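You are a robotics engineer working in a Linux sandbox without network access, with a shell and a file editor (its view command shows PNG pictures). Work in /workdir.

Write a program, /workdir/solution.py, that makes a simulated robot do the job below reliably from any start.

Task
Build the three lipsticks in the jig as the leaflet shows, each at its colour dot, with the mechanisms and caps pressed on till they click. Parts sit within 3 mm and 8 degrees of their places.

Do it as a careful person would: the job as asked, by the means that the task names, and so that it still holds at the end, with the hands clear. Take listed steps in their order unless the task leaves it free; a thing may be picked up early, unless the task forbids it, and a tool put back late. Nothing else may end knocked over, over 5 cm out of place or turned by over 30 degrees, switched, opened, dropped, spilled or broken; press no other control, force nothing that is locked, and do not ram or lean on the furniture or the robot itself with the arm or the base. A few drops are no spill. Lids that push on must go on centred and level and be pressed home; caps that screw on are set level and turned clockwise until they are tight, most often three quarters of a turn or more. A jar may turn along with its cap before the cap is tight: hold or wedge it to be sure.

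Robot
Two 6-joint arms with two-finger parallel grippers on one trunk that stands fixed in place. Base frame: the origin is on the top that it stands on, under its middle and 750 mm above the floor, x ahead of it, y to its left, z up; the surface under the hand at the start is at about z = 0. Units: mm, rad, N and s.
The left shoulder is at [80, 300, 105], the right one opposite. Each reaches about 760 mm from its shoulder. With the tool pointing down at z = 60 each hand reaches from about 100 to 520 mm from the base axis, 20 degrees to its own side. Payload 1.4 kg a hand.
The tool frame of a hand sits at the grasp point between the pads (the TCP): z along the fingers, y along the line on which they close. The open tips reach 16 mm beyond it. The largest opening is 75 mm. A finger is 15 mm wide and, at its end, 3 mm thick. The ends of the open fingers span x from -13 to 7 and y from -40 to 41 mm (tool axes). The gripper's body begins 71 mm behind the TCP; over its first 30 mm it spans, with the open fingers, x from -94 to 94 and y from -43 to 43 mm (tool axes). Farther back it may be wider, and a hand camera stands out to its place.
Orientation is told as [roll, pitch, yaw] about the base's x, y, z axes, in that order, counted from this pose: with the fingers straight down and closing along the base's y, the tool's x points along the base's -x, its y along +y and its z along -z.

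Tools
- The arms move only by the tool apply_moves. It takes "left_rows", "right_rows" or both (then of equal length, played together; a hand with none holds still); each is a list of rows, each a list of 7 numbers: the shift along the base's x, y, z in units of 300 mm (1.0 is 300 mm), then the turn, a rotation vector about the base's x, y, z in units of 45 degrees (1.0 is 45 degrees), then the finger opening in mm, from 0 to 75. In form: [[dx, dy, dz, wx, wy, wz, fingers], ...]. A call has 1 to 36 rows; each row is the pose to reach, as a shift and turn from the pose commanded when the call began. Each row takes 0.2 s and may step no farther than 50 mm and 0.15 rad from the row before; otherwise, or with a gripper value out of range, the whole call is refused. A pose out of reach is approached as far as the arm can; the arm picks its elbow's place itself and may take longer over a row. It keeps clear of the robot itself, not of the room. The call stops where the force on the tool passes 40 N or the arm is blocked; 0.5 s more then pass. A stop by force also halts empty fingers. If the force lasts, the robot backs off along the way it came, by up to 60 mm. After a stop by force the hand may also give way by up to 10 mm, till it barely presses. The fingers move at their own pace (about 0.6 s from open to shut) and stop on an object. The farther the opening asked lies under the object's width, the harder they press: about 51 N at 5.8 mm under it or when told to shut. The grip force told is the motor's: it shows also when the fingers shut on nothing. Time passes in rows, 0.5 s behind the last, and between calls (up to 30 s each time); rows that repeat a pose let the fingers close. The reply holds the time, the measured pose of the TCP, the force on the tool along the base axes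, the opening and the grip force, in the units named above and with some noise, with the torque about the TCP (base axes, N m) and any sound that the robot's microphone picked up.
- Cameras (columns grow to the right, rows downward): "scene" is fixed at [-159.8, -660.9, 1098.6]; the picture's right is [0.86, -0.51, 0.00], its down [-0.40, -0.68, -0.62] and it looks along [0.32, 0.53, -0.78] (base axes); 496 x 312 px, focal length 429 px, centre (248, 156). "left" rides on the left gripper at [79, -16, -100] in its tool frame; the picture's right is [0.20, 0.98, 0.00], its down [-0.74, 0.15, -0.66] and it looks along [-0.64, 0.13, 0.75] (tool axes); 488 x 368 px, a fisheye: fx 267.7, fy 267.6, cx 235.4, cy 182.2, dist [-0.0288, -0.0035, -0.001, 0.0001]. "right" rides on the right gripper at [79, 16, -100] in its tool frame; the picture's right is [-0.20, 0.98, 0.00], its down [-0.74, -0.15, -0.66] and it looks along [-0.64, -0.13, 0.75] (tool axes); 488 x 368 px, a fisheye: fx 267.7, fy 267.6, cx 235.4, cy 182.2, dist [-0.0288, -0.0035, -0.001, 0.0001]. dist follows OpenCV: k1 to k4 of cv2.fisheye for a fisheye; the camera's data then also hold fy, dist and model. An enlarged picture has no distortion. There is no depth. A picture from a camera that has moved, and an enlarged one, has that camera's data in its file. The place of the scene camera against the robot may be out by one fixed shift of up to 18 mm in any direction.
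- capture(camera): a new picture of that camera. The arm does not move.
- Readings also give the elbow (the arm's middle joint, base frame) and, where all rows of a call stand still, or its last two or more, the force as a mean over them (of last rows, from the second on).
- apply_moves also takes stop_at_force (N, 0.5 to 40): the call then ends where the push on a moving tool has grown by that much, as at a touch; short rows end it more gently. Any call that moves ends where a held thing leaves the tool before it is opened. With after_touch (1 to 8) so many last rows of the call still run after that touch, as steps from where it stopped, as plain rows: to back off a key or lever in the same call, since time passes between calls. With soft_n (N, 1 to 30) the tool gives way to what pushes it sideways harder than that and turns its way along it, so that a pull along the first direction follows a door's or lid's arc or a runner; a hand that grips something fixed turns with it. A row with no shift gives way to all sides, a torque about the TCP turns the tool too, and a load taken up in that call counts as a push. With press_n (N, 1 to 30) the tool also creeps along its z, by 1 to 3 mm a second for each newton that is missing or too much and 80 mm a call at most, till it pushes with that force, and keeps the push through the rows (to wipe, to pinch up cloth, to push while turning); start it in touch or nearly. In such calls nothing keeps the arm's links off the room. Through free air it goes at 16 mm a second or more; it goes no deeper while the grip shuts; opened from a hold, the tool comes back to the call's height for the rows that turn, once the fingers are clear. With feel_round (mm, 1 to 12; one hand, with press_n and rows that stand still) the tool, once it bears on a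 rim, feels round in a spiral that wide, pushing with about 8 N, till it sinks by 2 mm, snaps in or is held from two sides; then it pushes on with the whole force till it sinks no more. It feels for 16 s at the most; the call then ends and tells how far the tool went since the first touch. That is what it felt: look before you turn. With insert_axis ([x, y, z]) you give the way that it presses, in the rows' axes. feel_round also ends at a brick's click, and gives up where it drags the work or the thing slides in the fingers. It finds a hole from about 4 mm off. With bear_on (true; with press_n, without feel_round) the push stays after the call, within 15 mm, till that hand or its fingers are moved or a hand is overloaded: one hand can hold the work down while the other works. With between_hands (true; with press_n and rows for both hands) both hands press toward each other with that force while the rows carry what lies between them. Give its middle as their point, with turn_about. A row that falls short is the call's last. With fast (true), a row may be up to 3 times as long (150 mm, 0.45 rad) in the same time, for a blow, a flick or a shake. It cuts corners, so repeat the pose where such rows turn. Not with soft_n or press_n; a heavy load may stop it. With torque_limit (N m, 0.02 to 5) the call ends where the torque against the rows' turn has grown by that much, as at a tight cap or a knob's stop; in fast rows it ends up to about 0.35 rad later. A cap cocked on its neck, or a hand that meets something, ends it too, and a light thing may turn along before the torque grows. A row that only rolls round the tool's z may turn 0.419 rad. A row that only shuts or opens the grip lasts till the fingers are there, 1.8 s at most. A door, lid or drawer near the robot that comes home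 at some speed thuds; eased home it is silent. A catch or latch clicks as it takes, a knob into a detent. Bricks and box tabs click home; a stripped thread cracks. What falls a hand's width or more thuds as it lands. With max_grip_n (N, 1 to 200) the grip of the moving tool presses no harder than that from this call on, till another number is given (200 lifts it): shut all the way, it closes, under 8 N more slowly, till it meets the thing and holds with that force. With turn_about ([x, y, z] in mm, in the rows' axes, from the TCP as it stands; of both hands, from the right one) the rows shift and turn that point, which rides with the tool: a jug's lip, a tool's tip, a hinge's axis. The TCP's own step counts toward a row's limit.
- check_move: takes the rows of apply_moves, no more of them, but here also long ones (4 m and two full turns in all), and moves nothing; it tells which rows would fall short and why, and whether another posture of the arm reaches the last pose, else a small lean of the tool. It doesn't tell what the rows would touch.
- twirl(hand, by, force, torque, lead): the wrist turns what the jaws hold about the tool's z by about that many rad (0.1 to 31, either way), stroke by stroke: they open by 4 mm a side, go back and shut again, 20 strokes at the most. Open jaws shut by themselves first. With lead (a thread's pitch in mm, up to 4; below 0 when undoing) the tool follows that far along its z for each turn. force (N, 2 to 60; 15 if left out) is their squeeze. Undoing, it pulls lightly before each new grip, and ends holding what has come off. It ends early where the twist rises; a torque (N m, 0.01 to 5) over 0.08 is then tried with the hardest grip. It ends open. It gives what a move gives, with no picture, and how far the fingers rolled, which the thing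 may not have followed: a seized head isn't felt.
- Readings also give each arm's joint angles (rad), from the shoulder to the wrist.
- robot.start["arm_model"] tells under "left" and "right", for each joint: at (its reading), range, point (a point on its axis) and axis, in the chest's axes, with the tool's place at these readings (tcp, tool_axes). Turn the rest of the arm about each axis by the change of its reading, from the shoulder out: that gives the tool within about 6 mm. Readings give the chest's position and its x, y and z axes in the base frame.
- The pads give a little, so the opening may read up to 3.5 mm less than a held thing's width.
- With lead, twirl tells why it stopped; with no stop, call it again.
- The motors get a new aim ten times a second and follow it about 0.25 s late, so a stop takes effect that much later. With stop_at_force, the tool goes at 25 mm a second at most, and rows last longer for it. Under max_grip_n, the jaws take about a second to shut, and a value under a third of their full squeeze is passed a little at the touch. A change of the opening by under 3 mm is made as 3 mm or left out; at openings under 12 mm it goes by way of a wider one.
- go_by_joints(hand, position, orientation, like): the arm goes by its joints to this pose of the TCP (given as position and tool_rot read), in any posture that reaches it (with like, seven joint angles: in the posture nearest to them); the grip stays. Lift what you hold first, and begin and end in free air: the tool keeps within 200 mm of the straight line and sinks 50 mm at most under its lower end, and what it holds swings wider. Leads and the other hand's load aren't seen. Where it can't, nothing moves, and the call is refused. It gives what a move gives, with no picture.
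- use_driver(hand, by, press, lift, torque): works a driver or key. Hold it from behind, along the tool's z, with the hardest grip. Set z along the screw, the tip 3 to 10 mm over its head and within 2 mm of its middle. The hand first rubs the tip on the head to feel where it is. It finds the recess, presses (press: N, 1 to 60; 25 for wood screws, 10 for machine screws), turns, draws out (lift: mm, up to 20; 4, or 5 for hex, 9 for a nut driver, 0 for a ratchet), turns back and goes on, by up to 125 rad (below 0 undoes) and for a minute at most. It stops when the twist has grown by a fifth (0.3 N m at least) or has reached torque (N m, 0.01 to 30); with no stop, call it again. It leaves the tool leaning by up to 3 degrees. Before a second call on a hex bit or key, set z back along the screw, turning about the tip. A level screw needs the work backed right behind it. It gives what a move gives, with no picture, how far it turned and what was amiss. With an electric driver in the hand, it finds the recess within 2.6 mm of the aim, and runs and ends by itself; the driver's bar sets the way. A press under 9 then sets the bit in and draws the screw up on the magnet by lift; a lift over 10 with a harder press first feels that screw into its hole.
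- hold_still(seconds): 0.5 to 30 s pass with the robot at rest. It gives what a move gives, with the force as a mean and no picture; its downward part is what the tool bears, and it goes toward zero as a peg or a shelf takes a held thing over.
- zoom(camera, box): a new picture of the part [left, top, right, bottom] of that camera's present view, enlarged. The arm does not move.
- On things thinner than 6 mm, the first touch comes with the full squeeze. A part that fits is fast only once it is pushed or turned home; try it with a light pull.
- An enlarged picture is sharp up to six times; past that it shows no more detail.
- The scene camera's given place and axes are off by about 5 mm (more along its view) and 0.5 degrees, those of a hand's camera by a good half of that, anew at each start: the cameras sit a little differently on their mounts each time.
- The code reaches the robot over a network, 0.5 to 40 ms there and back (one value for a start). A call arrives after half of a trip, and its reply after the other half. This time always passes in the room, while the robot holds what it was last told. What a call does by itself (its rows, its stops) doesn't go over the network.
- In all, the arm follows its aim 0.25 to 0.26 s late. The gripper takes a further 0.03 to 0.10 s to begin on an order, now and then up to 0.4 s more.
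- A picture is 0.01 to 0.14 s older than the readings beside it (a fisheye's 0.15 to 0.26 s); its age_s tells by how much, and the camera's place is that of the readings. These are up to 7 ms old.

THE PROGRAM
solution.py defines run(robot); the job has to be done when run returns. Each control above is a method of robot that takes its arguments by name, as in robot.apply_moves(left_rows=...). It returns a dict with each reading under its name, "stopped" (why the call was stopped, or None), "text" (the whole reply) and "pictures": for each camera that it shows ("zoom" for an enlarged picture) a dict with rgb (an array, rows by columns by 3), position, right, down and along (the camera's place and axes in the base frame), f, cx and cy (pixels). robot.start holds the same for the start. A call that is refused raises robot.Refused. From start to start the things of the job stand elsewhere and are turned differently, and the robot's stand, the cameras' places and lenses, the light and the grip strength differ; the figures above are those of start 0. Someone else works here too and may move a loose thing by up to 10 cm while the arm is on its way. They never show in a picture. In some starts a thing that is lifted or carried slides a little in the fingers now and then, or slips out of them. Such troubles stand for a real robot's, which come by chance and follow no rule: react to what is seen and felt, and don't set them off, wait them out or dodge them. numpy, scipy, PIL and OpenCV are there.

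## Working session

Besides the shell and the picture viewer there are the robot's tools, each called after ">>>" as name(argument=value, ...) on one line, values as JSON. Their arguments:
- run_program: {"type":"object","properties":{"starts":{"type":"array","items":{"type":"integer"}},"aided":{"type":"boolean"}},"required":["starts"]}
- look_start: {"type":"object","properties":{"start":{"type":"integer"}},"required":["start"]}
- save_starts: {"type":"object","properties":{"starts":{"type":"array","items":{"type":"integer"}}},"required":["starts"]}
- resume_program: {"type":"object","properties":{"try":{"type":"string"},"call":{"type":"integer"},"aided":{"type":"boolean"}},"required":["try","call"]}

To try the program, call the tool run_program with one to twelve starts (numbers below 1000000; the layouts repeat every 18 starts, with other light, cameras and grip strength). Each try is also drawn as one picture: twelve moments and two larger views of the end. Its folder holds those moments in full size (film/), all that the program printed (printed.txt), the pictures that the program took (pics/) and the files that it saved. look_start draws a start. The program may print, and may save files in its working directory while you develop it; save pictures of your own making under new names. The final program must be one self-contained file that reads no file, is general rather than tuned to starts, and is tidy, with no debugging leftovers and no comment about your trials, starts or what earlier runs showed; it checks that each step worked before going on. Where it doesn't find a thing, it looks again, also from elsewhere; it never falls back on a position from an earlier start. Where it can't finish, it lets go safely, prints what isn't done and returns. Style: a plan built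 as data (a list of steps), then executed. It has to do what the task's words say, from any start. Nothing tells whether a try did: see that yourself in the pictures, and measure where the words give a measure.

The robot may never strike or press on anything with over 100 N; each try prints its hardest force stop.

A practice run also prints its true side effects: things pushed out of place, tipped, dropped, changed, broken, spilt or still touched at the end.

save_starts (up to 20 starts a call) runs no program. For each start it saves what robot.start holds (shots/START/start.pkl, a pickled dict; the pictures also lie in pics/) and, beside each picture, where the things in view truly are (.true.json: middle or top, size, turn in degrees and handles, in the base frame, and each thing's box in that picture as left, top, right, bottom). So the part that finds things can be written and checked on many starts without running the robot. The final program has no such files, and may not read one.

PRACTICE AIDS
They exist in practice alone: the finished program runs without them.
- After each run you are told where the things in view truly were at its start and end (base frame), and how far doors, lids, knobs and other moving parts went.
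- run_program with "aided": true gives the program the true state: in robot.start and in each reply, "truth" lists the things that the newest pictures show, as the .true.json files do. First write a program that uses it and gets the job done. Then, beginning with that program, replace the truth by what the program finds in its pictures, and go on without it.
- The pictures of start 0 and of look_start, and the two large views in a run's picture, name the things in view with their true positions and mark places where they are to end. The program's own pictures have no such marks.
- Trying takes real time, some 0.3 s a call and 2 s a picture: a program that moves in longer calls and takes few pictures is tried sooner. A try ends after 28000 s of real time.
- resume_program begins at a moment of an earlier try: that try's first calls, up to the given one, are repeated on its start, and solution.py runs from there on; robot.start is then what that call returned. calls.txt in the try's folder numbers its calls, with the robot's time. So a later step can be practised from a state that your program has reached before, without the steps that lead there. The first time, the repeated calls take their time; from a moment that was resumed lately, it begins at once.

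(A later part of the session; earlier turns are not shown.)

View /tmp/m.png

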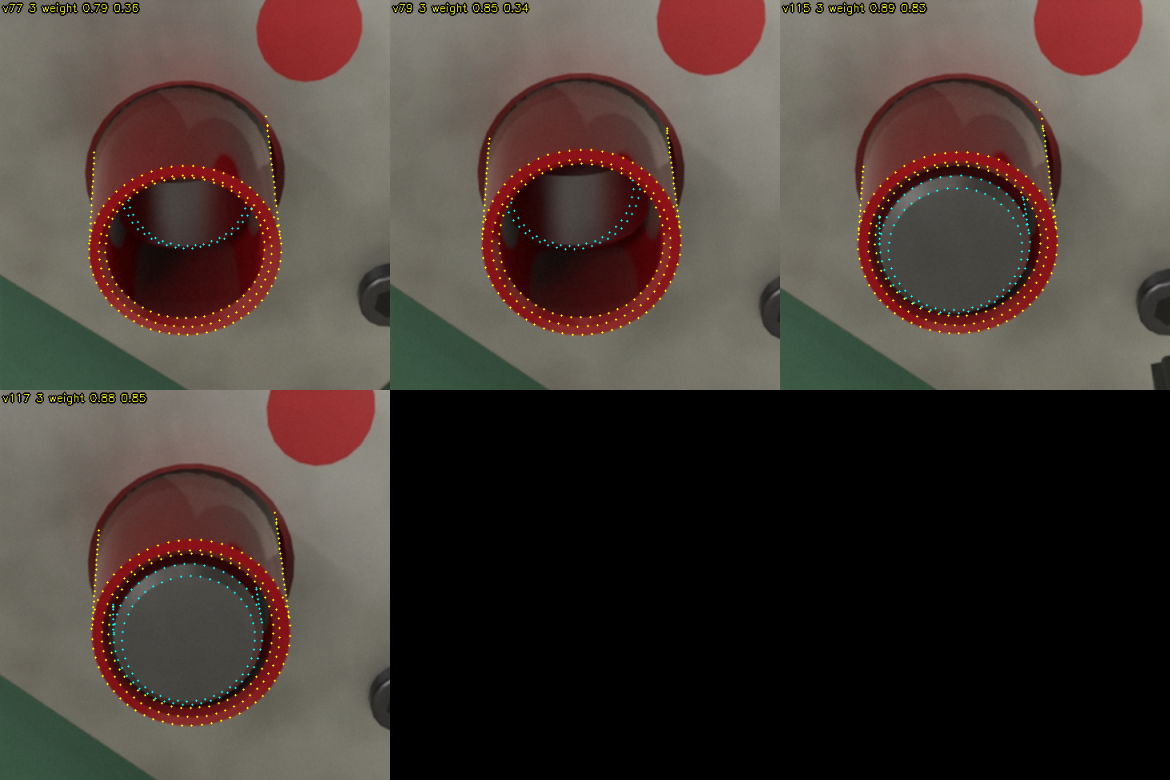

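```bash
cd /workdir; ls dev/src dev; wc -l dev/src/*
```

```text
dev:
__pycache__
ba1.py
ba2.py
ba3.py
ba4.py
cal0.py
cam.py
dbg1.py
det0.py
det1.py
det2.py
det3.py
det4.py
det5.py
det6.py
det7.py
ds.py
ed.py
fingerfit.py
fit0.py
h.py
jigfit0.py
kin.py
lying0.py
lying1.py
lying2.py
lying3.py
lying4.py
lying5.py
lyw.py
metro.py
metro2.py
miss1.py
mk.py
moved.py
plan0.py
plan1.py
plan2.py
play0.py
play1.py
recal.py
replay_survey.py
res.py
resd.py
show.py
slides.py
sol.py
src
src_ctx4
src_ctx6a
steep.py
t7.py
tail_drop.py
tail_dropdata.py
tail_go.py
tail_near.py
tail_park.py
tail_rec.py
tail_survey.py

dev/src:
10_geometry.py
20_shapes.py
30_vision.py
35_parts.py
40_arm.py
50_room.py
55_calibration.py
60_search.py
70_handling.py
80_job.py
  173 dev/src/10_geometry.py
  159 dev/src/20_shapes.py
  199 dev/src/30_vision.py
  166 dev/src/35_parts.py
  241 dev/src/40_arm.py
  127 dev/src/50_room.py
   84 dev/src/55_calibration.py
   45 dev/src/60_search.py
  334 dev/src/70_handling.py
  170 dev/src/80_job.py
 1698 total
```

```bash
cd /workdir; cat dev/src/10_*.py dev/src/2*.py
```

```text
"""Builds three lipsticks in their jig with two soft arms and their hand cameras.

The arms first calibrate themselves on the jig. Each part is then found, measured, gripped,
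measured again in the fingers and lined up with its seat in one picture before it goes in.
Lengths are in mm, angles in rad and forces in N.
"""
import re
from collections import Counter, namedtuple
from contextlib import suppress
from dataclasses import dataclass, field
from itertools import product

import cv2
import numpy as np
from scipy.optimize import least_squares
from scipy.spatial.transform import Rotation

DEG = np.pi / 180
UP = np.array([0.0, 0.0, 1.0])


class Setback(Exception):
    """A step did not work out; the message tells what was seen or felt."""
    weight = 1


class DeadEnd(Setback):
    """A setback after which another try has little hope."""
    weight = 8


# ---------------------------------------------------------------- geometry

def unit(v):
    return v / (np.linalg.norm(v, axis=-1, keepdims=True) + 1e-12)


def turn(rotation_vector):
    return Rotation.from_rotvec(np.array(rotation_vector, float)).as_matrix()


def rotation_vector(matrix):
    return Rotation.from_matrix(matrix).as_rotvec()


def wrap(angle):
    return (angle + np.pi) % (2 * np.pi) - np.pi


def grid(*axes):
    """All combinations of the values on the axes, one to a row."""
    return np.stack(np.meshgrid(*axes, indexing='ij'), -1).reshape(-1, len(axes)).astype(float)


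def span(reach, step):
    count = int(reach / step + 1e-6)
    return np.arange(-count, count + 1) * step


@dataclass
class Pose:
    """A rigid placement, or an array of them."""
    p: np.ndarray
    R: np.ndarray = field(default_factory=lambda: np.eye(3))

    def __post_init__(self):
        self.p = np.array(self.p, float)

    def __matmul__(self, other):
        return Pose(self.p + (self.R @ other.p[..., None])[..., 0], self.R @ other.R)

    def __getitem__(self, index):
        return Pose(self.p[index], self.R[index])

    def inverse(self):
        back = np.swapaxes(self.R, -1, -2)
        return Pose(-(back @ self.p[..., None])[..., 0], back)

    def outward(self, points):
        return np.asarray(points, float) @ self.R.T + self.p

    def inward(self, points):
        return (np.asarray(points, float) - self.p) @ self.R

    def shifted(self, shift):
        return Pose(self.p + shift, self.R)

    def nudged(self, change):
        """Shifted by change[:3] and turned about its own origin by change[3:]."""
        return Pose(self.p + change[..., :3], turn(change[..., 3:]) @ self.R)

    def change_to(self, other):
        spin = rotation_vector(other.R @ np.swapaxes(self.R, -1, -2))
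        return np.concatenate(np.broadcast_arrays(other.p - self.p, spin), -1)

    @property
    def axis(self):
        return self.R[..., 2]

    @property
    def upright(self):
        return self.axis[2] > 0.9


def joined(*series):
    """One array of poses from single poses and arrays of them."""
    return Pose(np.vstack([poses.p for poses in series]), np.vstack([poses.R.reshape(-1, 3, 3) for poses in series]))


def straight(start, goal, step=30.0):
    """Poses that lead from the start straight to the goal."""
    change = start.change_to(goal)
    count = int(max(np.linalg.norm(change[:3]) / step, np.linalg.norm(change[3:]) / 0.11)) + 1
    return start.nudged(np.linspace(0, change, count + 1)[1:])


def attitude(yaw, tilt):
    """Tool axes for fingers that point down and, by the tilt, toward the heading yaw."""
    yaw, tilt = np.broadcast_arrays(yaw, tilt)
    return (turn(np.multiply.outer(yaw, UP)) @ turn(np.multiply.outer(tilt, [0, -1, 0]))
            @ np.diag([-1.0, 1.0, -1.0]))


class Chain:
    """Kinematics of one arm."""
    JOINTS = [0, 1, 3, 4, 5, 6]

    def __init__(self, model, chest):
        self.home = np.array(model['at'])[self.JOINTS]
        self.limits = np.array(model['range'])[self.JOINTS]
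        self.points = np.array(model['point'])[self.JOINTS] + chest
        self.axes = unit(np.array(model['axis'])[self.JOINTS])
        self.tool = Pose(np.add(model['tcp'], chest),
                         turn(rotation_vector(np.transpose(model['tool_axes']))))
        self.foot = self.points[0, :2]

    def links(self, q):
        """The tool's pose, and each joint's place and axis."""
        link, points, axes = Pose(np.zeros(3)), [], []
        for j, (point, axis) in enumerate(zip(self.points, self.axes)):
            spin = turn(np.multiply.outer(q[..., j] - self.home[j], axis))
            link = link @ Pose(point - spin @ point, spin)
            points.append(link.p + link.R @ point)
            axes.append(link.R @ axis)
        return link @ self.tool, np.stack(points, -2), np.stack(axes, -2)

    def polar(self, point):
        x, y = np.moveaxis(np.asarray(point)[..., :2] - self.foot, -1, 0)
        return np.hypot(x, y), np.arctan2(y, x)

    def solve(self, goal):
        """Joint angles for the goal, limits aside, and whether they meet it."""
        bearing = self.polar(goal.p)[1]
        q = np.tile(self.home, np.shape(bearing) + (1,))
        q[..., 0] += (bearing - self.polar(self.tool.p)[1]) * self.axes[0, 2]
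        scale = np.repeat([1.0, 200.0], 3)
        for _ in range(18):
            tool, points, axes = self.links(q)
            error = tool.change_to(goal) * scale
            if np.abs(error).max() < 0.01:
                break
            rates = np.concatenate([np.cross(axes, tool.p[..., None, :] - points), axes], -1) * scale
            step = np.linalg.solve(rates @ np.swapaxes(rates, -1, -2) + 30 * np.eye(6),
                                   rates @ error[..., None])[..., 0]
            q = q + step / np.maximum(1, np.abs(step).max(-1, keepdims=True) / 0.4)
        return q, np.abs(error).max(-1) < 0.5

    def margin(self, q):
        """How far the joints stay from their limits."""
        return np.minimum(q - self.limits[:, 0], self.limits[:, 1] - q).min(-1)



# ---------------------------------------------------------------- shapes
# An outline is an array of points on edges: their places, then their tangents.

def circle(centre, radius, count):
    angle = 2 * np.pi * (np.arange(count) + 0.5) / count
    cos, sin, zero = np.cos(angle), np.sin(angle), np.zeros(count)
    return np.c_[np.add(centre, radius * np.c_[cos, sin, zero]), -sin, cos, zero]


def line(start, end, count):
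    start, end = np.array(start, float), np.array(end, float)
    share = (np.arange(count)[:, None] + 0.5) / count
    return np.c_[start + share * (end - start), np.tile(unit(end - start), (count, 1))]


def placed(edges, pose):
    return np.c_[pose.outward(edges[:, :3]), edges[:, 3:] @ pose.R.T]


class Turned:
    """A round part: its section as (radius, height), the corners of the section that show as
    rims, and the sides of it that show as silhouettes. The origin is in the middle of its foot.
    A polished part on its side mirrors the table, and shows only as a narrower gleam."""

    def __init__(self, section, rims, sides, gleam=None):
        self.section, self.rims, self.sides, self.gleam = np.array(section, float), rims, sides, gleam
        self.radius, self.height = self.section.max(0)
        self.middle = UP * self.height / 2
        self.rim = self.section[self.section[:, 1] > self.height - 2, 0].max() - 0.9
        self.reach = np.hypot(self.radius, self.height / 2)
        solid = np.zeros((700, 140), np.uint8)
        cv2.fillPoly(solid, [np.round((self.section + [0, 5]) * 10).astype(np.int32)], 1)
        self.solid = cv2.erode(solid, np.ones((3, 3))).astype(bool)

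    def contains(self, points):
        column = np.minimum(np.hypot(points[..., 0], points[..., 1]) * 10 + 0.5, 139)
        return self.solid[np.clip(points[..., 2] * 10 + 50.5, 0, 699).astype(int), column.astype(int)]

    def depth(self, rise):
        """How far the part reaches below its middle when its axis has this upward component."""
        r, z = self.section.T
        return np.max(r * np.sqrt(max(0.0, 1 - rise ** 2)) - (z - self.height / 2) * rise)

    def lying(self, heading):
        """The part's pose when it rests on its side over the origin, with its top toward the heading."""
        dip = min(np.arange(9) * DEG, key=lambda dip: self.depth(-np.sin(dip)))
        R = turn(UP * heading) @ turn([0, 90 * DEG + dip, 0])
        return Pose(UP * self.depth(R[2, 2]) - R @ self.middle, R)

    def seen_at(self, pose):
        return Body(self if pose.upright or not self.gleam else self.gleam, pose)

    def outline(self, eye):
        edges = [circle(UP * z, r, int(4 * r) + 12) for r, z in self.section[self.rims]]
        for k in self.sides:
            (r0, z0), (r1, z1) = self.section[k:k + 2]
            level = r0 + (r1 - r0) * (eye[2] - z0) / (z1 - z0)
            if abs(level) < np.hypot(*eye[:2]):
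                for side in (-1, 1):
                    angle = np.arctan2(eye[1], eye[0]) + side * np.arccos(level / np.hypot(*eye[:2]))
                    way = np.array([np.cos(angle), np.sin(angle), 0])
                    edges.append(line(way * r0 + UP * z0, way * r1 + UP * z1, int(abs(z1 - z0) / 1.5) + 1))
        return np.vstack(edges)

    def visible_outline(self, eye):
        edges = self.outline(eye)
        return edges[~blocked(edges[:, :3], eye, Body(self, Pose(np.zeros(3))))]


class Jig:
    """The jig's top, with its origin on the mouth of the middle hole and its dots toward -x."""
    TOP, DEPTH, MOUTH = 19.5, 12.0, 13.3
    HOLES = np.array([[0, 66.0, 0], [0, 0, 0], [0, -66.0, 0]])
    DOTS = HOLES - [25, 0, 0]
    CORNERS = np.array([[-36.0, -112, 0], [28, -112, 0], [28, 112, 0], [-36, 112, 0]])
    middle, reach = np.zeros(3), 120.0

    def contains(self, points):
        x, y, z = np.moveaxis(points, -1, 0)
        return (z < -0.3) & (np.hypot(x, (y + 33) % 66 - 33) > 12.7) & (abs(x + 4) < 32) & (abs(y) < 112)

    def outline(self, eye=None):
        sides = zip(self.CORNERS, np.roll(self.CORNERS, -1, 0))
        return np.vstack([circle(hole, self.MOUTH, 36) for hole in self.HOLES]
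                         + [circle(dot, 6.5, 28) for dot in self.DOTS]
                         + [line(a, b, int(np.linalg.norm(b - a) / 3.5)) for a, b in sides])


class Leaflet:
    """The leaflet that stands behind the jig, with its origin in the middle of its lower edge."""
    CORNERS = np.array([[0, -215.0, 0], [0, 215, 0], [0, 215, 305], [0, -215, 305]])
    USUAL = Pose([205, 0, -Jig.TOP], turn([0, 30 * DEG, 0]))

    def outline(self, eye=None):
        return np.vstack([line(a, b, 50) for a, b in zip(self.CORNERS, np.roll(self.CORNERS, -1, 0))])


class Fingers:
    """The two fingers at an opening, in the tool's frame."""
    BACK = np.array([[5.3, 19.2, -40], [5.0, 7.5, -11.4], [4.6, 3.0, 15.5]])
    FLARE = np.array([[-6.4, 0, 16], [-18.6, 0.1, 2.5], [-47.9, 2.05, -30]])
    TIP = np.array([4.2, 1.5, 17.0])
    PINCH = np.array([-1.0, 0, 16.0])
    middle, reach = np.array([0, 0, -28.0]), 110.0

    def __init__(self, opening):
        self.opening = opening

    def contains(self, points):
        """True within the fingers or the gripper's body, with a margin."""
        x, y, z = np.moveaxis(points, -1, 0)
        out = abs(y) - self.opening / 2
        thick = np.interp(z, [-70, -11, 16], [34, 8.5, 4])
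        finger = (z < 17.6) & (x < 6.5) & (x > 0.9 * z - 22) & (out > 0.04 * (16 - z) - 0.9) & (out < thick)
        return finger | ((z < -58) & (x < 12) & (abs(y) < 62))

    def outline(self, eye=None):
        edges = [line(self.TIP - [0, 0.3, 0], self.TIP + [0, 0.3, 0], 3)]
        for path in (self.BACK, self.FLARE):
            edges += [line(a, b, 20)[2:-2] for a, b in zip(path, path[1:])]
        one = np.vstack(edges) + [0, self.opening / 2, 0, 0, 0, 0]
        return np.vstack([one, one * [1, -1, 1, 1, -1, 1]])


SHAPES = {
    'base': Turned([(0, 0), (11.2, 0), (12, 0.8), (12, 30), (10.8, 30), (10, 29.2), (10, 3), (0, 3)],
                   rims=[2, 3, 4, 5], sides=[2]),
    'weight': Turned([(0, 0), (7.7, 0), (9, 1.35), (9, 10.4), (8, 11.4), (0, 11.4)],
                     rims=[2, 3, 4], sides=[2]),
    'mechanism': Turned([(0, 0), (8.3, 0), (9.75, 1.5), (9.75, 14), (12, 14), (12, 16), (9.7, 16),
                         (9.7, 30.5), (8.4, 32), (8.4, 54), (7.3, 54), (6.5, 53.15), (6.5, 21), (0, 21)],
                        rims=[2, 4, 5, 7, 8, 9, 10, 11], sides=[2],
                        gleam=Turned([(0, 0), (9.75, 0), (9.75, 14), (7.6, 14), (7.6, 31), (6.5, 31), (6.5, 54),
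                                      (0, 54)], rims=[1, 6], sides=[1, 3, 5])),
    'bullet': Turned([(0, 0), (5.6, 0), (6.3, 0.7), (6.3, 11.2), (5.8, 11.2), (5.8, 32.9), (3.7, 37), (0, 39)],
                     rims=[2, 4, 6], sides=[2, 4, 5]),
    'collar': Turned([(10.75, 0), (12, 0), (12, 9), (10.75, 9), (10.05, 8.25), (10.05, 0.65)],
                     rims=[1, 2, 3, 4, 5], sides=[1]),
    'cap': Turned([(10, 0), (12, 0), (12, 38.5), (10.5, 40), (0, 40), (0, 38), (10, 38)],
                  rims=[1, 2, 3], sides=[1]),
}
JIG, LEAFLET = Jig(), Leaflet()
TRAY_FLOOR = 4.0
Body = namedtuple('Body', 'shape pose')


def blocked(points, eye, body):
    """Which of the points the body hides from the eye."""
    points, eye = body.pose.inward(points), body.pose.inward(eye)
    way = unit(eye - points)
    nearest = ((body.shape.middle - points) * way).sum(-1)
    hidden = np.linalg.norm(points + way * nearest[:, None] - body.shape.middle, axis=-1) < body.shape.reach
    start = np.maximum(nearest[hidden] - body.shape.reach, 0.5)
    steps = start[:, None] + np.linspace(0, 2 * body.shape.reach, 130)
    rays = points[hidden, None] + way[hidden, None] * steps[..., None]
    hidden[hidden] = body.shape.contains(rays).any(-1)
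    return hidden
```

```bash
cd /workdir; cat dev/src/30_*.py dev/src/35_*.py
```

```text
# ---------------------------------------------------------------- pictures

Fit = namedtuple('Fit', 'pose support count covariance')


def spread(shift, spin, axes=np.eye(3)):
    """Covariance of a pose from standard deviations along and about the given axes."""
    frame = np.kron(np.eye(2), axes)
    return frame @ np.diag(np.r_[np.broadcast_to(shift, 3), np.broadcast_to(spin, 3)] ** 2) @ frame.T


def sample(image, pixels, method=cv2.INTER_LINEAR):
    """The image's values at (column, row) places of any array shape."""
    flat = np.clip(pixels.reshape(-1, 2) - 0.5, -9, 9999).astype(np.float32)
    padded = np.pad(flat, ((0, -len(flat) % 512), (0, 0))).reshape(-1, 512, 2)
    values = cv2.remap(image, padded, None, method).reshape(padded.shape[0] * 512, -1)
    return values[:len(flat)].reshape(pixels.shape[:-1] + (-1,))


def edge_field(image):
    """Edge direction at each pixel as (cos, sin) of the doubled angle of its normal. The length is
    near 1 on the crest of a clear edge. Also returns the gradient that counts as mere grain."""
    gx, gy = (cv2.Sobel(image, -1, *order) / 8 for order in ((1, 0), (0, 1)))
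    xx, yy, xy = (gx * gx).sum(-1), (gy * gy).sum(-1), (gx * gy).sum(-1)
    grain = float(max(0.004, 2.5 * np.sqrt(np.percentile((xx + yy)[xx + yy > 0], 35))))
    crest = cv2.dilate(xx + yy, np.ones((5, 5))) + grain ** 2
    return np.dstack([(xx - yy) / crest, 2 * xy / crest]), grain


def doubled(normals):
    return np.stack([normals[..., 0] ** 2 - normals[..., 1] ** 2, 2 * normals[..., 0] * normals[..., 1]], -1)


def displacements(points, origin):
    """How each point moves with each of the six small changes of a pose about origin."""
    swing = np.cross(np.eye(3), (points - origin)[:, None])
    return np.concatenate([np.broadcast_to(np.eye(3), swing.shape), swing], 1)


def shifts(x, y, z=(0.0,)):
    return np.pad(grid(x, y, z), ((0, 0), (0, 3)))


class Picture:
    """An undistorted picture, the pose of its camera and the bodies that stand before all else."""

    def __init__(self, data, camera, screens=()):
        self.camera, self.screens = camera, list(screens)
        self.f, self.centre = data['f'], np.array([data['cx'], data['cy']])
        self.image = cv2.GaussianBlur(data['rgb'].astype(np.float32) / 255, (0, 0), 0.9)
        self.size = np.array(self.image.shape[1::-1])
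        self.field, self.grain = edge_field(self.image)
        self.smooth = {}

    def project(self, points):
        local = self.camera.inward(points)
        return self.centre + self.f * local[..., :2] / np.maximum(local[..., 2:], 1.0)

    def scale(self, point):
        """Pixels to a millimetre at the point."""
        return self.f / max(self.camera.inward(point)[2], 1.0)

    def ground(self, pixels, height):
        """Where the rays of the pixels meet a level plane."""
        rays = np.insert((np.asarray(pixels, float) - self.centre) / self.f, 2, 1.0, -1) @ self.camera.R.T
        return self.camera.p + rays * (self.camera.p[2] - height) / np.maximum(-rays[..., 2:], 0.35)

    def shows(self, points, others=()):
        pixels = self.project(points)
        seen = ((pixels > 4) & (pixels < self.size - 4)).all(-1)
        for body in [*self.screens, *others]:
            seen[seen] = ~blocked(points[seen], self.camera.p, body)
        return seen

    def colour(self, points):
        return np.median(sample(self.image, self.project(points)), 0)

    def outline(self, bodies, others=()):
        """The edges of the bodies that this picture should show."""
        edges = np.vstack([placed(shape.outline(pose.inward(self.camera.p)), pose) for shape, pose in bodies])
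        solid = [body for body in bodies if isinstance(body.shape, (Turned, Jig))]
        return edges[self.shows(edges[:, :3], [*solid, *others])]

    def linearise(self, edges, origin):
        """Pixels and normals of the edges, and how the pixels follow a change of pose about origin."""
        points = edges[:, :3]
        pixels = self.project(points)
        rates = np.stack([(self.project(points + 0.01 * way) - pixels) / 0.01 for way in np.eye(3)], -2)
        along = unit(np.einsum('ni,nij->nj', edges[:, 3:], rates))
        return pixels, along[:, ::-1] * [1, -1], displacements(points, origin) @ rates

    def probe(self, pixels, normals, reach):
        """Distance along each normal to the likeliest edge, and how clear that edge is (0 to 1)."""
        steps = span(reach + 1, 0.5)
        places = pixels[:, None] + normals[:, None] * steps[:, None]
        values = sample(self.image, places, cv2.INTER_CUBIC)
        slope, steps = np.linalg.norm(values[:, 2:] - values[:, :-2], axis=-1), steps[1:-1]
        left, mid, right = slope[:, :-2], slope[:, 1:-1], slope[:, 2:]
        agree = unit(sample(self.field, places[:, 2:-2])) @ doubled(normals)[..., None]
        clear = (mid >= left) * (mid >= right) * np.clip(2 * agree[..., 0] - 0.8, 0, 1)
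        clear = clear * mid ** 2 / (mid ** 2 + self.grain ** 2)
        best = np.argmax(clear * mid ** 0.3 * np.exp(-(steps[1:-1] / reach) ** 2), 1)
        left, mid, right, clear = (a[np.arange(len(pixels)), best] for a in (left, mid, right, clear))
        return steps[best + 1] + 0.25 * (left - right) / np.minimum(left - 2 * mid + right, -1e-9), clear

    def scores(self, edges, origin, changes, step):
        """How well the edges lie on the picture after each of the changes of pose about origin,
        which are a step apart."""
        blur = float(np.clip(np.round(0.8 * step * self.scale(origin)) / 2, 1.5, 6))
        edges = edges[::max(1, len(edges) // 70)]
        wanted = doubled(self.linearise(edges, origin)[1]).astype(np.float32) / len(edges)
        local = self.camera.inward(edges[:, :3]).astype(np.float32)
        moves = (displacements(edges[:, :3], origin) @ self.camera.R).astype(np.float32)
        if blur not in self.smooth:
            self.smooth[blur] = cv2.GaussianBlur(self.field, (0, 0), blur)
        scores = []
        for some in np.array_split(changes.astype(np.float32), len(changes) // 3000 + 1):
            points = local + np.tensordot(some, moves, (1, 1))
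            pixels = self.centre.astype(np.float32) + points[..., :2] * (self.f / np.maximum(points[..., 2:], 1))
            scores.append(np.tensordot(sample(self.smooth[blur], pixels), wanted))
        return np.concatenate(scores)

    def fit(self, bodies, prior, others=(), changes=None, step=1.5):
        """Moves the bodies as one onto the picture's edges. The pose is that of the first body and
        prior is its covariance. The changes are searched first, and the best may be a step off.
        Support is the share of the edges that the picture bears out."""
        expected = pose = bodies[0].pose
        riders = [Body(shape, expected.inverse() @ own) for shape, own in bodies]
        stiffness, scale = np.linalg.inv(prior), self.scale(pose.p)
        sharpness = max(0.4, 0.06 * scale)

        def edges_at(where):
            return self.outline([Body(shape, where @ own) for shape, own in riders], others)

        edges = edges_at(pose)
        if changes is not None and len(edges) >= 12:
            pose = pose.nudged(changes[np.argmax(self.scores(edges, pose.p, changes, step))])
            edges = edges_at(pose)
        if len(edges) < 12:
            return Fit(expected, 0.0, len(edges), prior)
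        own = placed(edges, pose.inverse())
        worth = min(1.0, 60 / len(edges)) / sharpness ** 2
        for reach in np.geomspace(max(4.0, step * scale), 3.75 * sharpness, 6):
            pixels, normals, rates = self.linearise(placed(own, pose), pose.p)
            offset, clear = self.probe(pixels, normals, reach)
            rates = (rates @ normals[..., None])[..., 0]
            change, pull = np.zeros(6), stiffness @ pose.change_to(expected)
            for _ in range(4):
                miss = offset - rates @ change
                weight = worth * clear / (1 + (miss / (0.35 * reach)) ** 2)
                information = stiffness + rates.T @ (rates * weight[:, None])
                change = np.linalg.solve(information, pull + rates.T @ (weight * offset))
            pose = pose.nudged(change)
        support = float(np.mean(clear * np.exp(-(miss / (3 * sharpness)) ** 2)))
        return Fit(pose, support, len(edges), np.linalg.inv(information))

    def from_above(self, height, step):
        """The edge field of a level plane as seen from above, and the place of each of its cells."""
        corners = self.ground(grid([0, self.size[0]], [0, self.size[1]]), height)
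        low = np.maximum(corners.min(0)[:2], [-50, -750])
        high = np.maximum(np.minimum(corners.max(0)[:2], [620, 750]), low + 10 * step)
        x, y = np.meshgrid(np.arange(low[0], high[0], step), np.arange(low[1], high[1], step))
        places = np.dstack([x, y, np.full_like(x, height)])
        pixels = self.project(places)
        inside = ((pixels > 2) & (pixels < self.size - 2)).all(-1)
        top = sample(self.image, np.clip(pixels, 1, self.size - 1))
        return edge_field(top)[0] * inside[..., None].astype(np.float32), places


def match(top_field, edges, step):
    """How well flat edges, given about their origin, meet the field at each of its cells."""
    cells = np.round(edges[:, :2] / step).astype(int)
    half = np.abs(cells).max(0)
    kernel = np.zeros((2 * half[1] + 1, 2 * half[0] + 1, 2), np.float32)
    np.add.at(kernel, (cells[:, 1] + half[1], cells[:, 0] + half[0]), -doubled(edges[:, 3:5]) / len(edges))
    return sum(cv2.filter2D(top_field[..., k], -1, kernel[..., k], borderType=cv2.BORDER_CONSTANT) for k in (0, 1))


def peaks(scores, count, apart):
    """Indices of the highest local maxima."""
    rows, columns = np.nonzero(scores >= cv2.dilate(scores, np.ones((apart, apart))))
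    order = np.argsort(-scores[rows, columns])[:count]
    return list(zip(rows[order], columns[order]))


def find_jig(picture):
    """Searches a whole picture, whose camera may be some degrees off, for the jig."""
    step, guesses = 2.0, []
    top_field, places = picture.from_above(JIG.TOP, step)
    top_field = cv2.GaussianBlur(top_field, (0, 0), 1.2)
    for yaw, size in grid(span(24, 4) * DEG, 1 + span(0.12, 0.04)):
        spin = turn(UP * yaw)
        scores = match(top_field, np.c_[JIG.outline()[:, :3] @ spin.T * size, JIG.outline()[:, 3:] @ spin.T], step)
        for cell in peaks(scores, 2, 15):
            place = picture.camera.p + (places[cell] - picture.camera.p) / size
            guesses.append((scores[cell], Pose(place, spin)))
    guesses.sort(key=lambda guess: -guess[0])
    fits = [picture.fit([Body(JIG, pose)], spread(20.0, 5 * DEG), step=7.0) for _, pose in guesses[:8]]
    return max(fits, key=lambda fit: fit.support * min(1, fit.count / 250))
# ---------------------------------------------------------------- finding parts

@dataclass(eq=False)
class Part:
    kind: str
    colour: str
    pose: Pose
    support: float = 1.0

    @property
    def shape(self):
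        return SHAPES[self.kind]

    @property
    def body(self):
        return Body(self.shape, self.pose)

    @property
    def middle(self):
        return self.pose.outward(self.shape.middle)

    @property
    def top(self):
        return self.pose.outward(UP * self.shape.height)

    def __str__(self):
        return f'{self.colour} {self.kind}'.strip()


def colour_name(rgb, surroundings):
    hue, saturation, value = cv2.cvtColor(np.float32([[rgb]]), cv2.COLOR_RGB2HSV).ravel()
    if saturation * value < 0.18 * value + 0.03:
        return 'black' if value < 0.52 * surroundings.max() else 'steel'
    if hue > 315 or hue < 16:
        return 'red' if saturation > 0.56 else 'pink'
    bands = [(62, 'gold'), (162, 'green'), (198, 'teal'), (250, 'blue'), (315, 'purple')]
    return next(name for limit, name in bands if hue <= limit)


def rings(picture, pose, radii, heights):
    """The colour on circles round a part's axis."""
    return picture.colour(pose.outward(np.vstack([circle(UP * z, r, 16)[:, :3] for r, z in grid(radii, heights)])))


def shell_colour(name):
    name = 'red' if name == 'pink' else name
    return name if name in ('red', 'black', 'teal') else None


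def colour_standing(picture, kind, pose):
    """The colour of a part that stands at the pose, or None if the thing there is not of this kind."""
    shape = SHAPES[kind]
    around = rings(picture, pose, [shape.radius + 9], [0])
    if kind == 'bullet':
        name = colour_name(rings(picture, pose, [2], [18, 22, 26, 30]), around)
        return name if name in ('pink', 'red', 'purple') else None
    core, rim = (rings(picture, pose, radii, [shape.height]) for radii in ([2, 3.5, 5], [shape.rim]))
    hollow = core.sum() < 0.52 * rim.sum()
    name = colour_name(rim if kind in ('collar', 'mechanism') else core, around)
    if kind in ('base', 'cap'):
        return shell_colour(name) if hollow == (kind == 'base') else None
    fitting = {'weight': name == 'steel' and not hollow, 'collar': name == 'gold',
               'mechanism': name in ('steel', 'black', 'blue', 'green')}
    return '' if fitting[kind] else None


def flank(picture, shape, pose, shares=(0.45, 0.55, 0.65, 0.75)):
    """The colour of a part's side that faces the camera, at these shares of its height."""
    facing = pose @ Pose(0.7 * shape.radius * unit(pose.inward(picture.camera.p) * [1, 1, 0]))
    return rings(picture, facing, [0.3 * shape.radius], np.multiply(shares, shape.height))


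def colour_lying(picture, kind, pose):
    """The colour of a part that lies at the pose, or None if the thing there is not of this kind."""
    shape = SHAPES[kind]
    ring = circle(pose.outward(shape.middle), shape.reach + 9, 24)[:, :3]
    around, side = picture.colour(ring), flank(picture, shape, pose)
    if kind in ('base', 'cap'):
        return shell_colour(colour_name(side, np.maximum(around, 0.6)))
    name, foot = colour_name(side, around), colour_name(flank(picture, shape, pose, (0.1, 0.15, 0.2)), around)
    if kind == 'bullet':
        return name if foot == 'steel' and name in ('pink', 'red', 'purple') else None
    if name == foot == ('gold' if kind == 'collar' else 'steel'):
        alike = sum(colour_name(picture.colour(sector), around) == name for sector in np.split(ring, 6))
        return '' if alike < 2 else None
    return None


def right_way_round(picture, part):
    """Whether a lying base or cap shows one of its ends, and that is open or closed as it should be."""
    eye = part.pose.inward(picture.camera.p)
    top = eye[2] > 0
    slant = unit(eye - UP * top * part.shape.height)[2] * np.sign(eye[2])
    core = rings(picture, part.pose, [2, 4, 6], [top * part.shape.height])
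    hollow = core.sum() < 0.6 * flank(picture, part.shape, part.pose).sum()
    return slant > 0.2 and hollow == (top == (part.kind == 'base'))


def in_full_view(picture, shape, pose, others=()):
    ends = np.vstack([circle(UP * z, shape.radius, 12)[:, :3] for z in (0, shape.height)])
    return picture.shows(pose.outward(ends), others).mean() > 0.85


def guesses_for(picture, shape, stance, count):
    """The likeliest poses in a whole picture for a part whose pose over the origin is stance."""
    tile, offsets = 60.0, span(34, 2.0)
    seen = picture.ground(grid(*np.linspace(10, picture.size - 10, 12).T), stance.outward(shape.middle)[2])
    seen = seen[np.linalg.norm(seen - picture.camera.p, axis=-1) < 480]
    guesses = []
    for x, y in np.unique(np.round(seen[:, :2] / tile), axis=0) * tile:
        seen_as, pose = shape.seen_at(stance.shifted([x, y, 0]))
        edges = placed(seen_as.visible_outline(pose.inward(picture.camera.p)), pose)
        scores = picture.scores(edges, pose.p, shifts(offsets, offsets), 2.0).reshape(len(offsets), -1)
        guesses += [(scores[i, j], pose.shifted([offsets[i], offsets[j], 0])) for i, j in peaks(scores, 4, 7)
                    if 0 < min(i, j) and max(i, j) < len(offsets) - 1]
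    return sorted(guesses, key=lambda guess: -guess[0])[:count]


def fit_resting(picture, shape, guess, reach=6.0):
    """Fits a part that stands or lies within reach of the guess, and keeps it as level as that."""
    x, y, yaw = grid(span(reach, 0.75), span(reach, 0.75), span(0 if guess.upright else 9, 3) * DEG).T
    prior = spread([3.0, 3.0, 2.0], np.array([1, 1, 0.1 if guess.upright else 6]) * DEG)
    fit = picture.fit([shape.seen_at(guess)], prior, changes=np.c_[x, y, np.zeros((len(x), 3)), yaw], step=1.0)
    return fit._replace(pose=guess.nudged(guess.change_to(fit.pose) * [1, 1, 1, 0, 0, 1]))


def recognise(picture, kind, guess):
    """The part of this kind that rests near the guess, if there is one. Its support is lower if it was
    seen from afar or lying, and for a base or cap from straight above, where the two look alike."""
    if not in_full_view(picture, SHAPES[kind], guess):
        return None
    fit = fit_resting(picture, SHAPES[kind], guess)
    colour_of = colour_standing if guess.upright else colour_lying
    colour = colour_of(picture, kind, fit.pose) if fit.support > 0.5 else None
    sight = picture.camera.p - fit.pose.p
    doubt = (max(0.0, np.linalg.norm(sight) - 240) / 700 + 0.1 * (not guess.upright)
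             + 0.2 * (guess.upright and kind in ('base', 'cap') and unit(sight)[2] > np.cos(18 * DEG)))
    return None if colour is None else Part(kind, colour, fit.pose, fit.support - doubt)


def standing_parts(picture):
    """The upright parts that a picture may show."""
    found = [recognise(picture, kind, guess) for kind, shape in SHAPES.items()
             for score, guess in guesses_for(picture, shape, Pose(UP * (kind != 'bullet') * TRAY_FLOOR), 10)
             if score > 0.06]
    return [part for part in found if part]


def lying_parts(picture, kind, colour):
    """The parts of this kind and colour that a picture may show on their side."""
    shape = SHAPES[kind]
    guesses = [guess for heading in np.arange(30) * 12 * DEG
               for guess in guesses_for(picture, shape, shape.lying(heading).shifted(UP * TRAY_FLOOR / 2), 12)
               if colour_lying(picture, kind, guess[1]) == colour]
    found = [recognise(picture, kind, guess) for _, guess in sorted(guesses, key=lambda guess: -guess[0])[:16]]
    return [part for part in found
            if part and part.colour == colour and (kind not in ('base', 'cap') or right_way_round(picture, part))]


def distinct(parts, place, apart):
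    """The parts, best first, without those whose place is too near to that of a better one."""
    kept = []
    for part in sorted(parts, key=lambda part: -part.support):
        if all(np.linalg.norm(place(part) - place(other)) > apart for other in kept):
            kept.append(part)
    return kept
```

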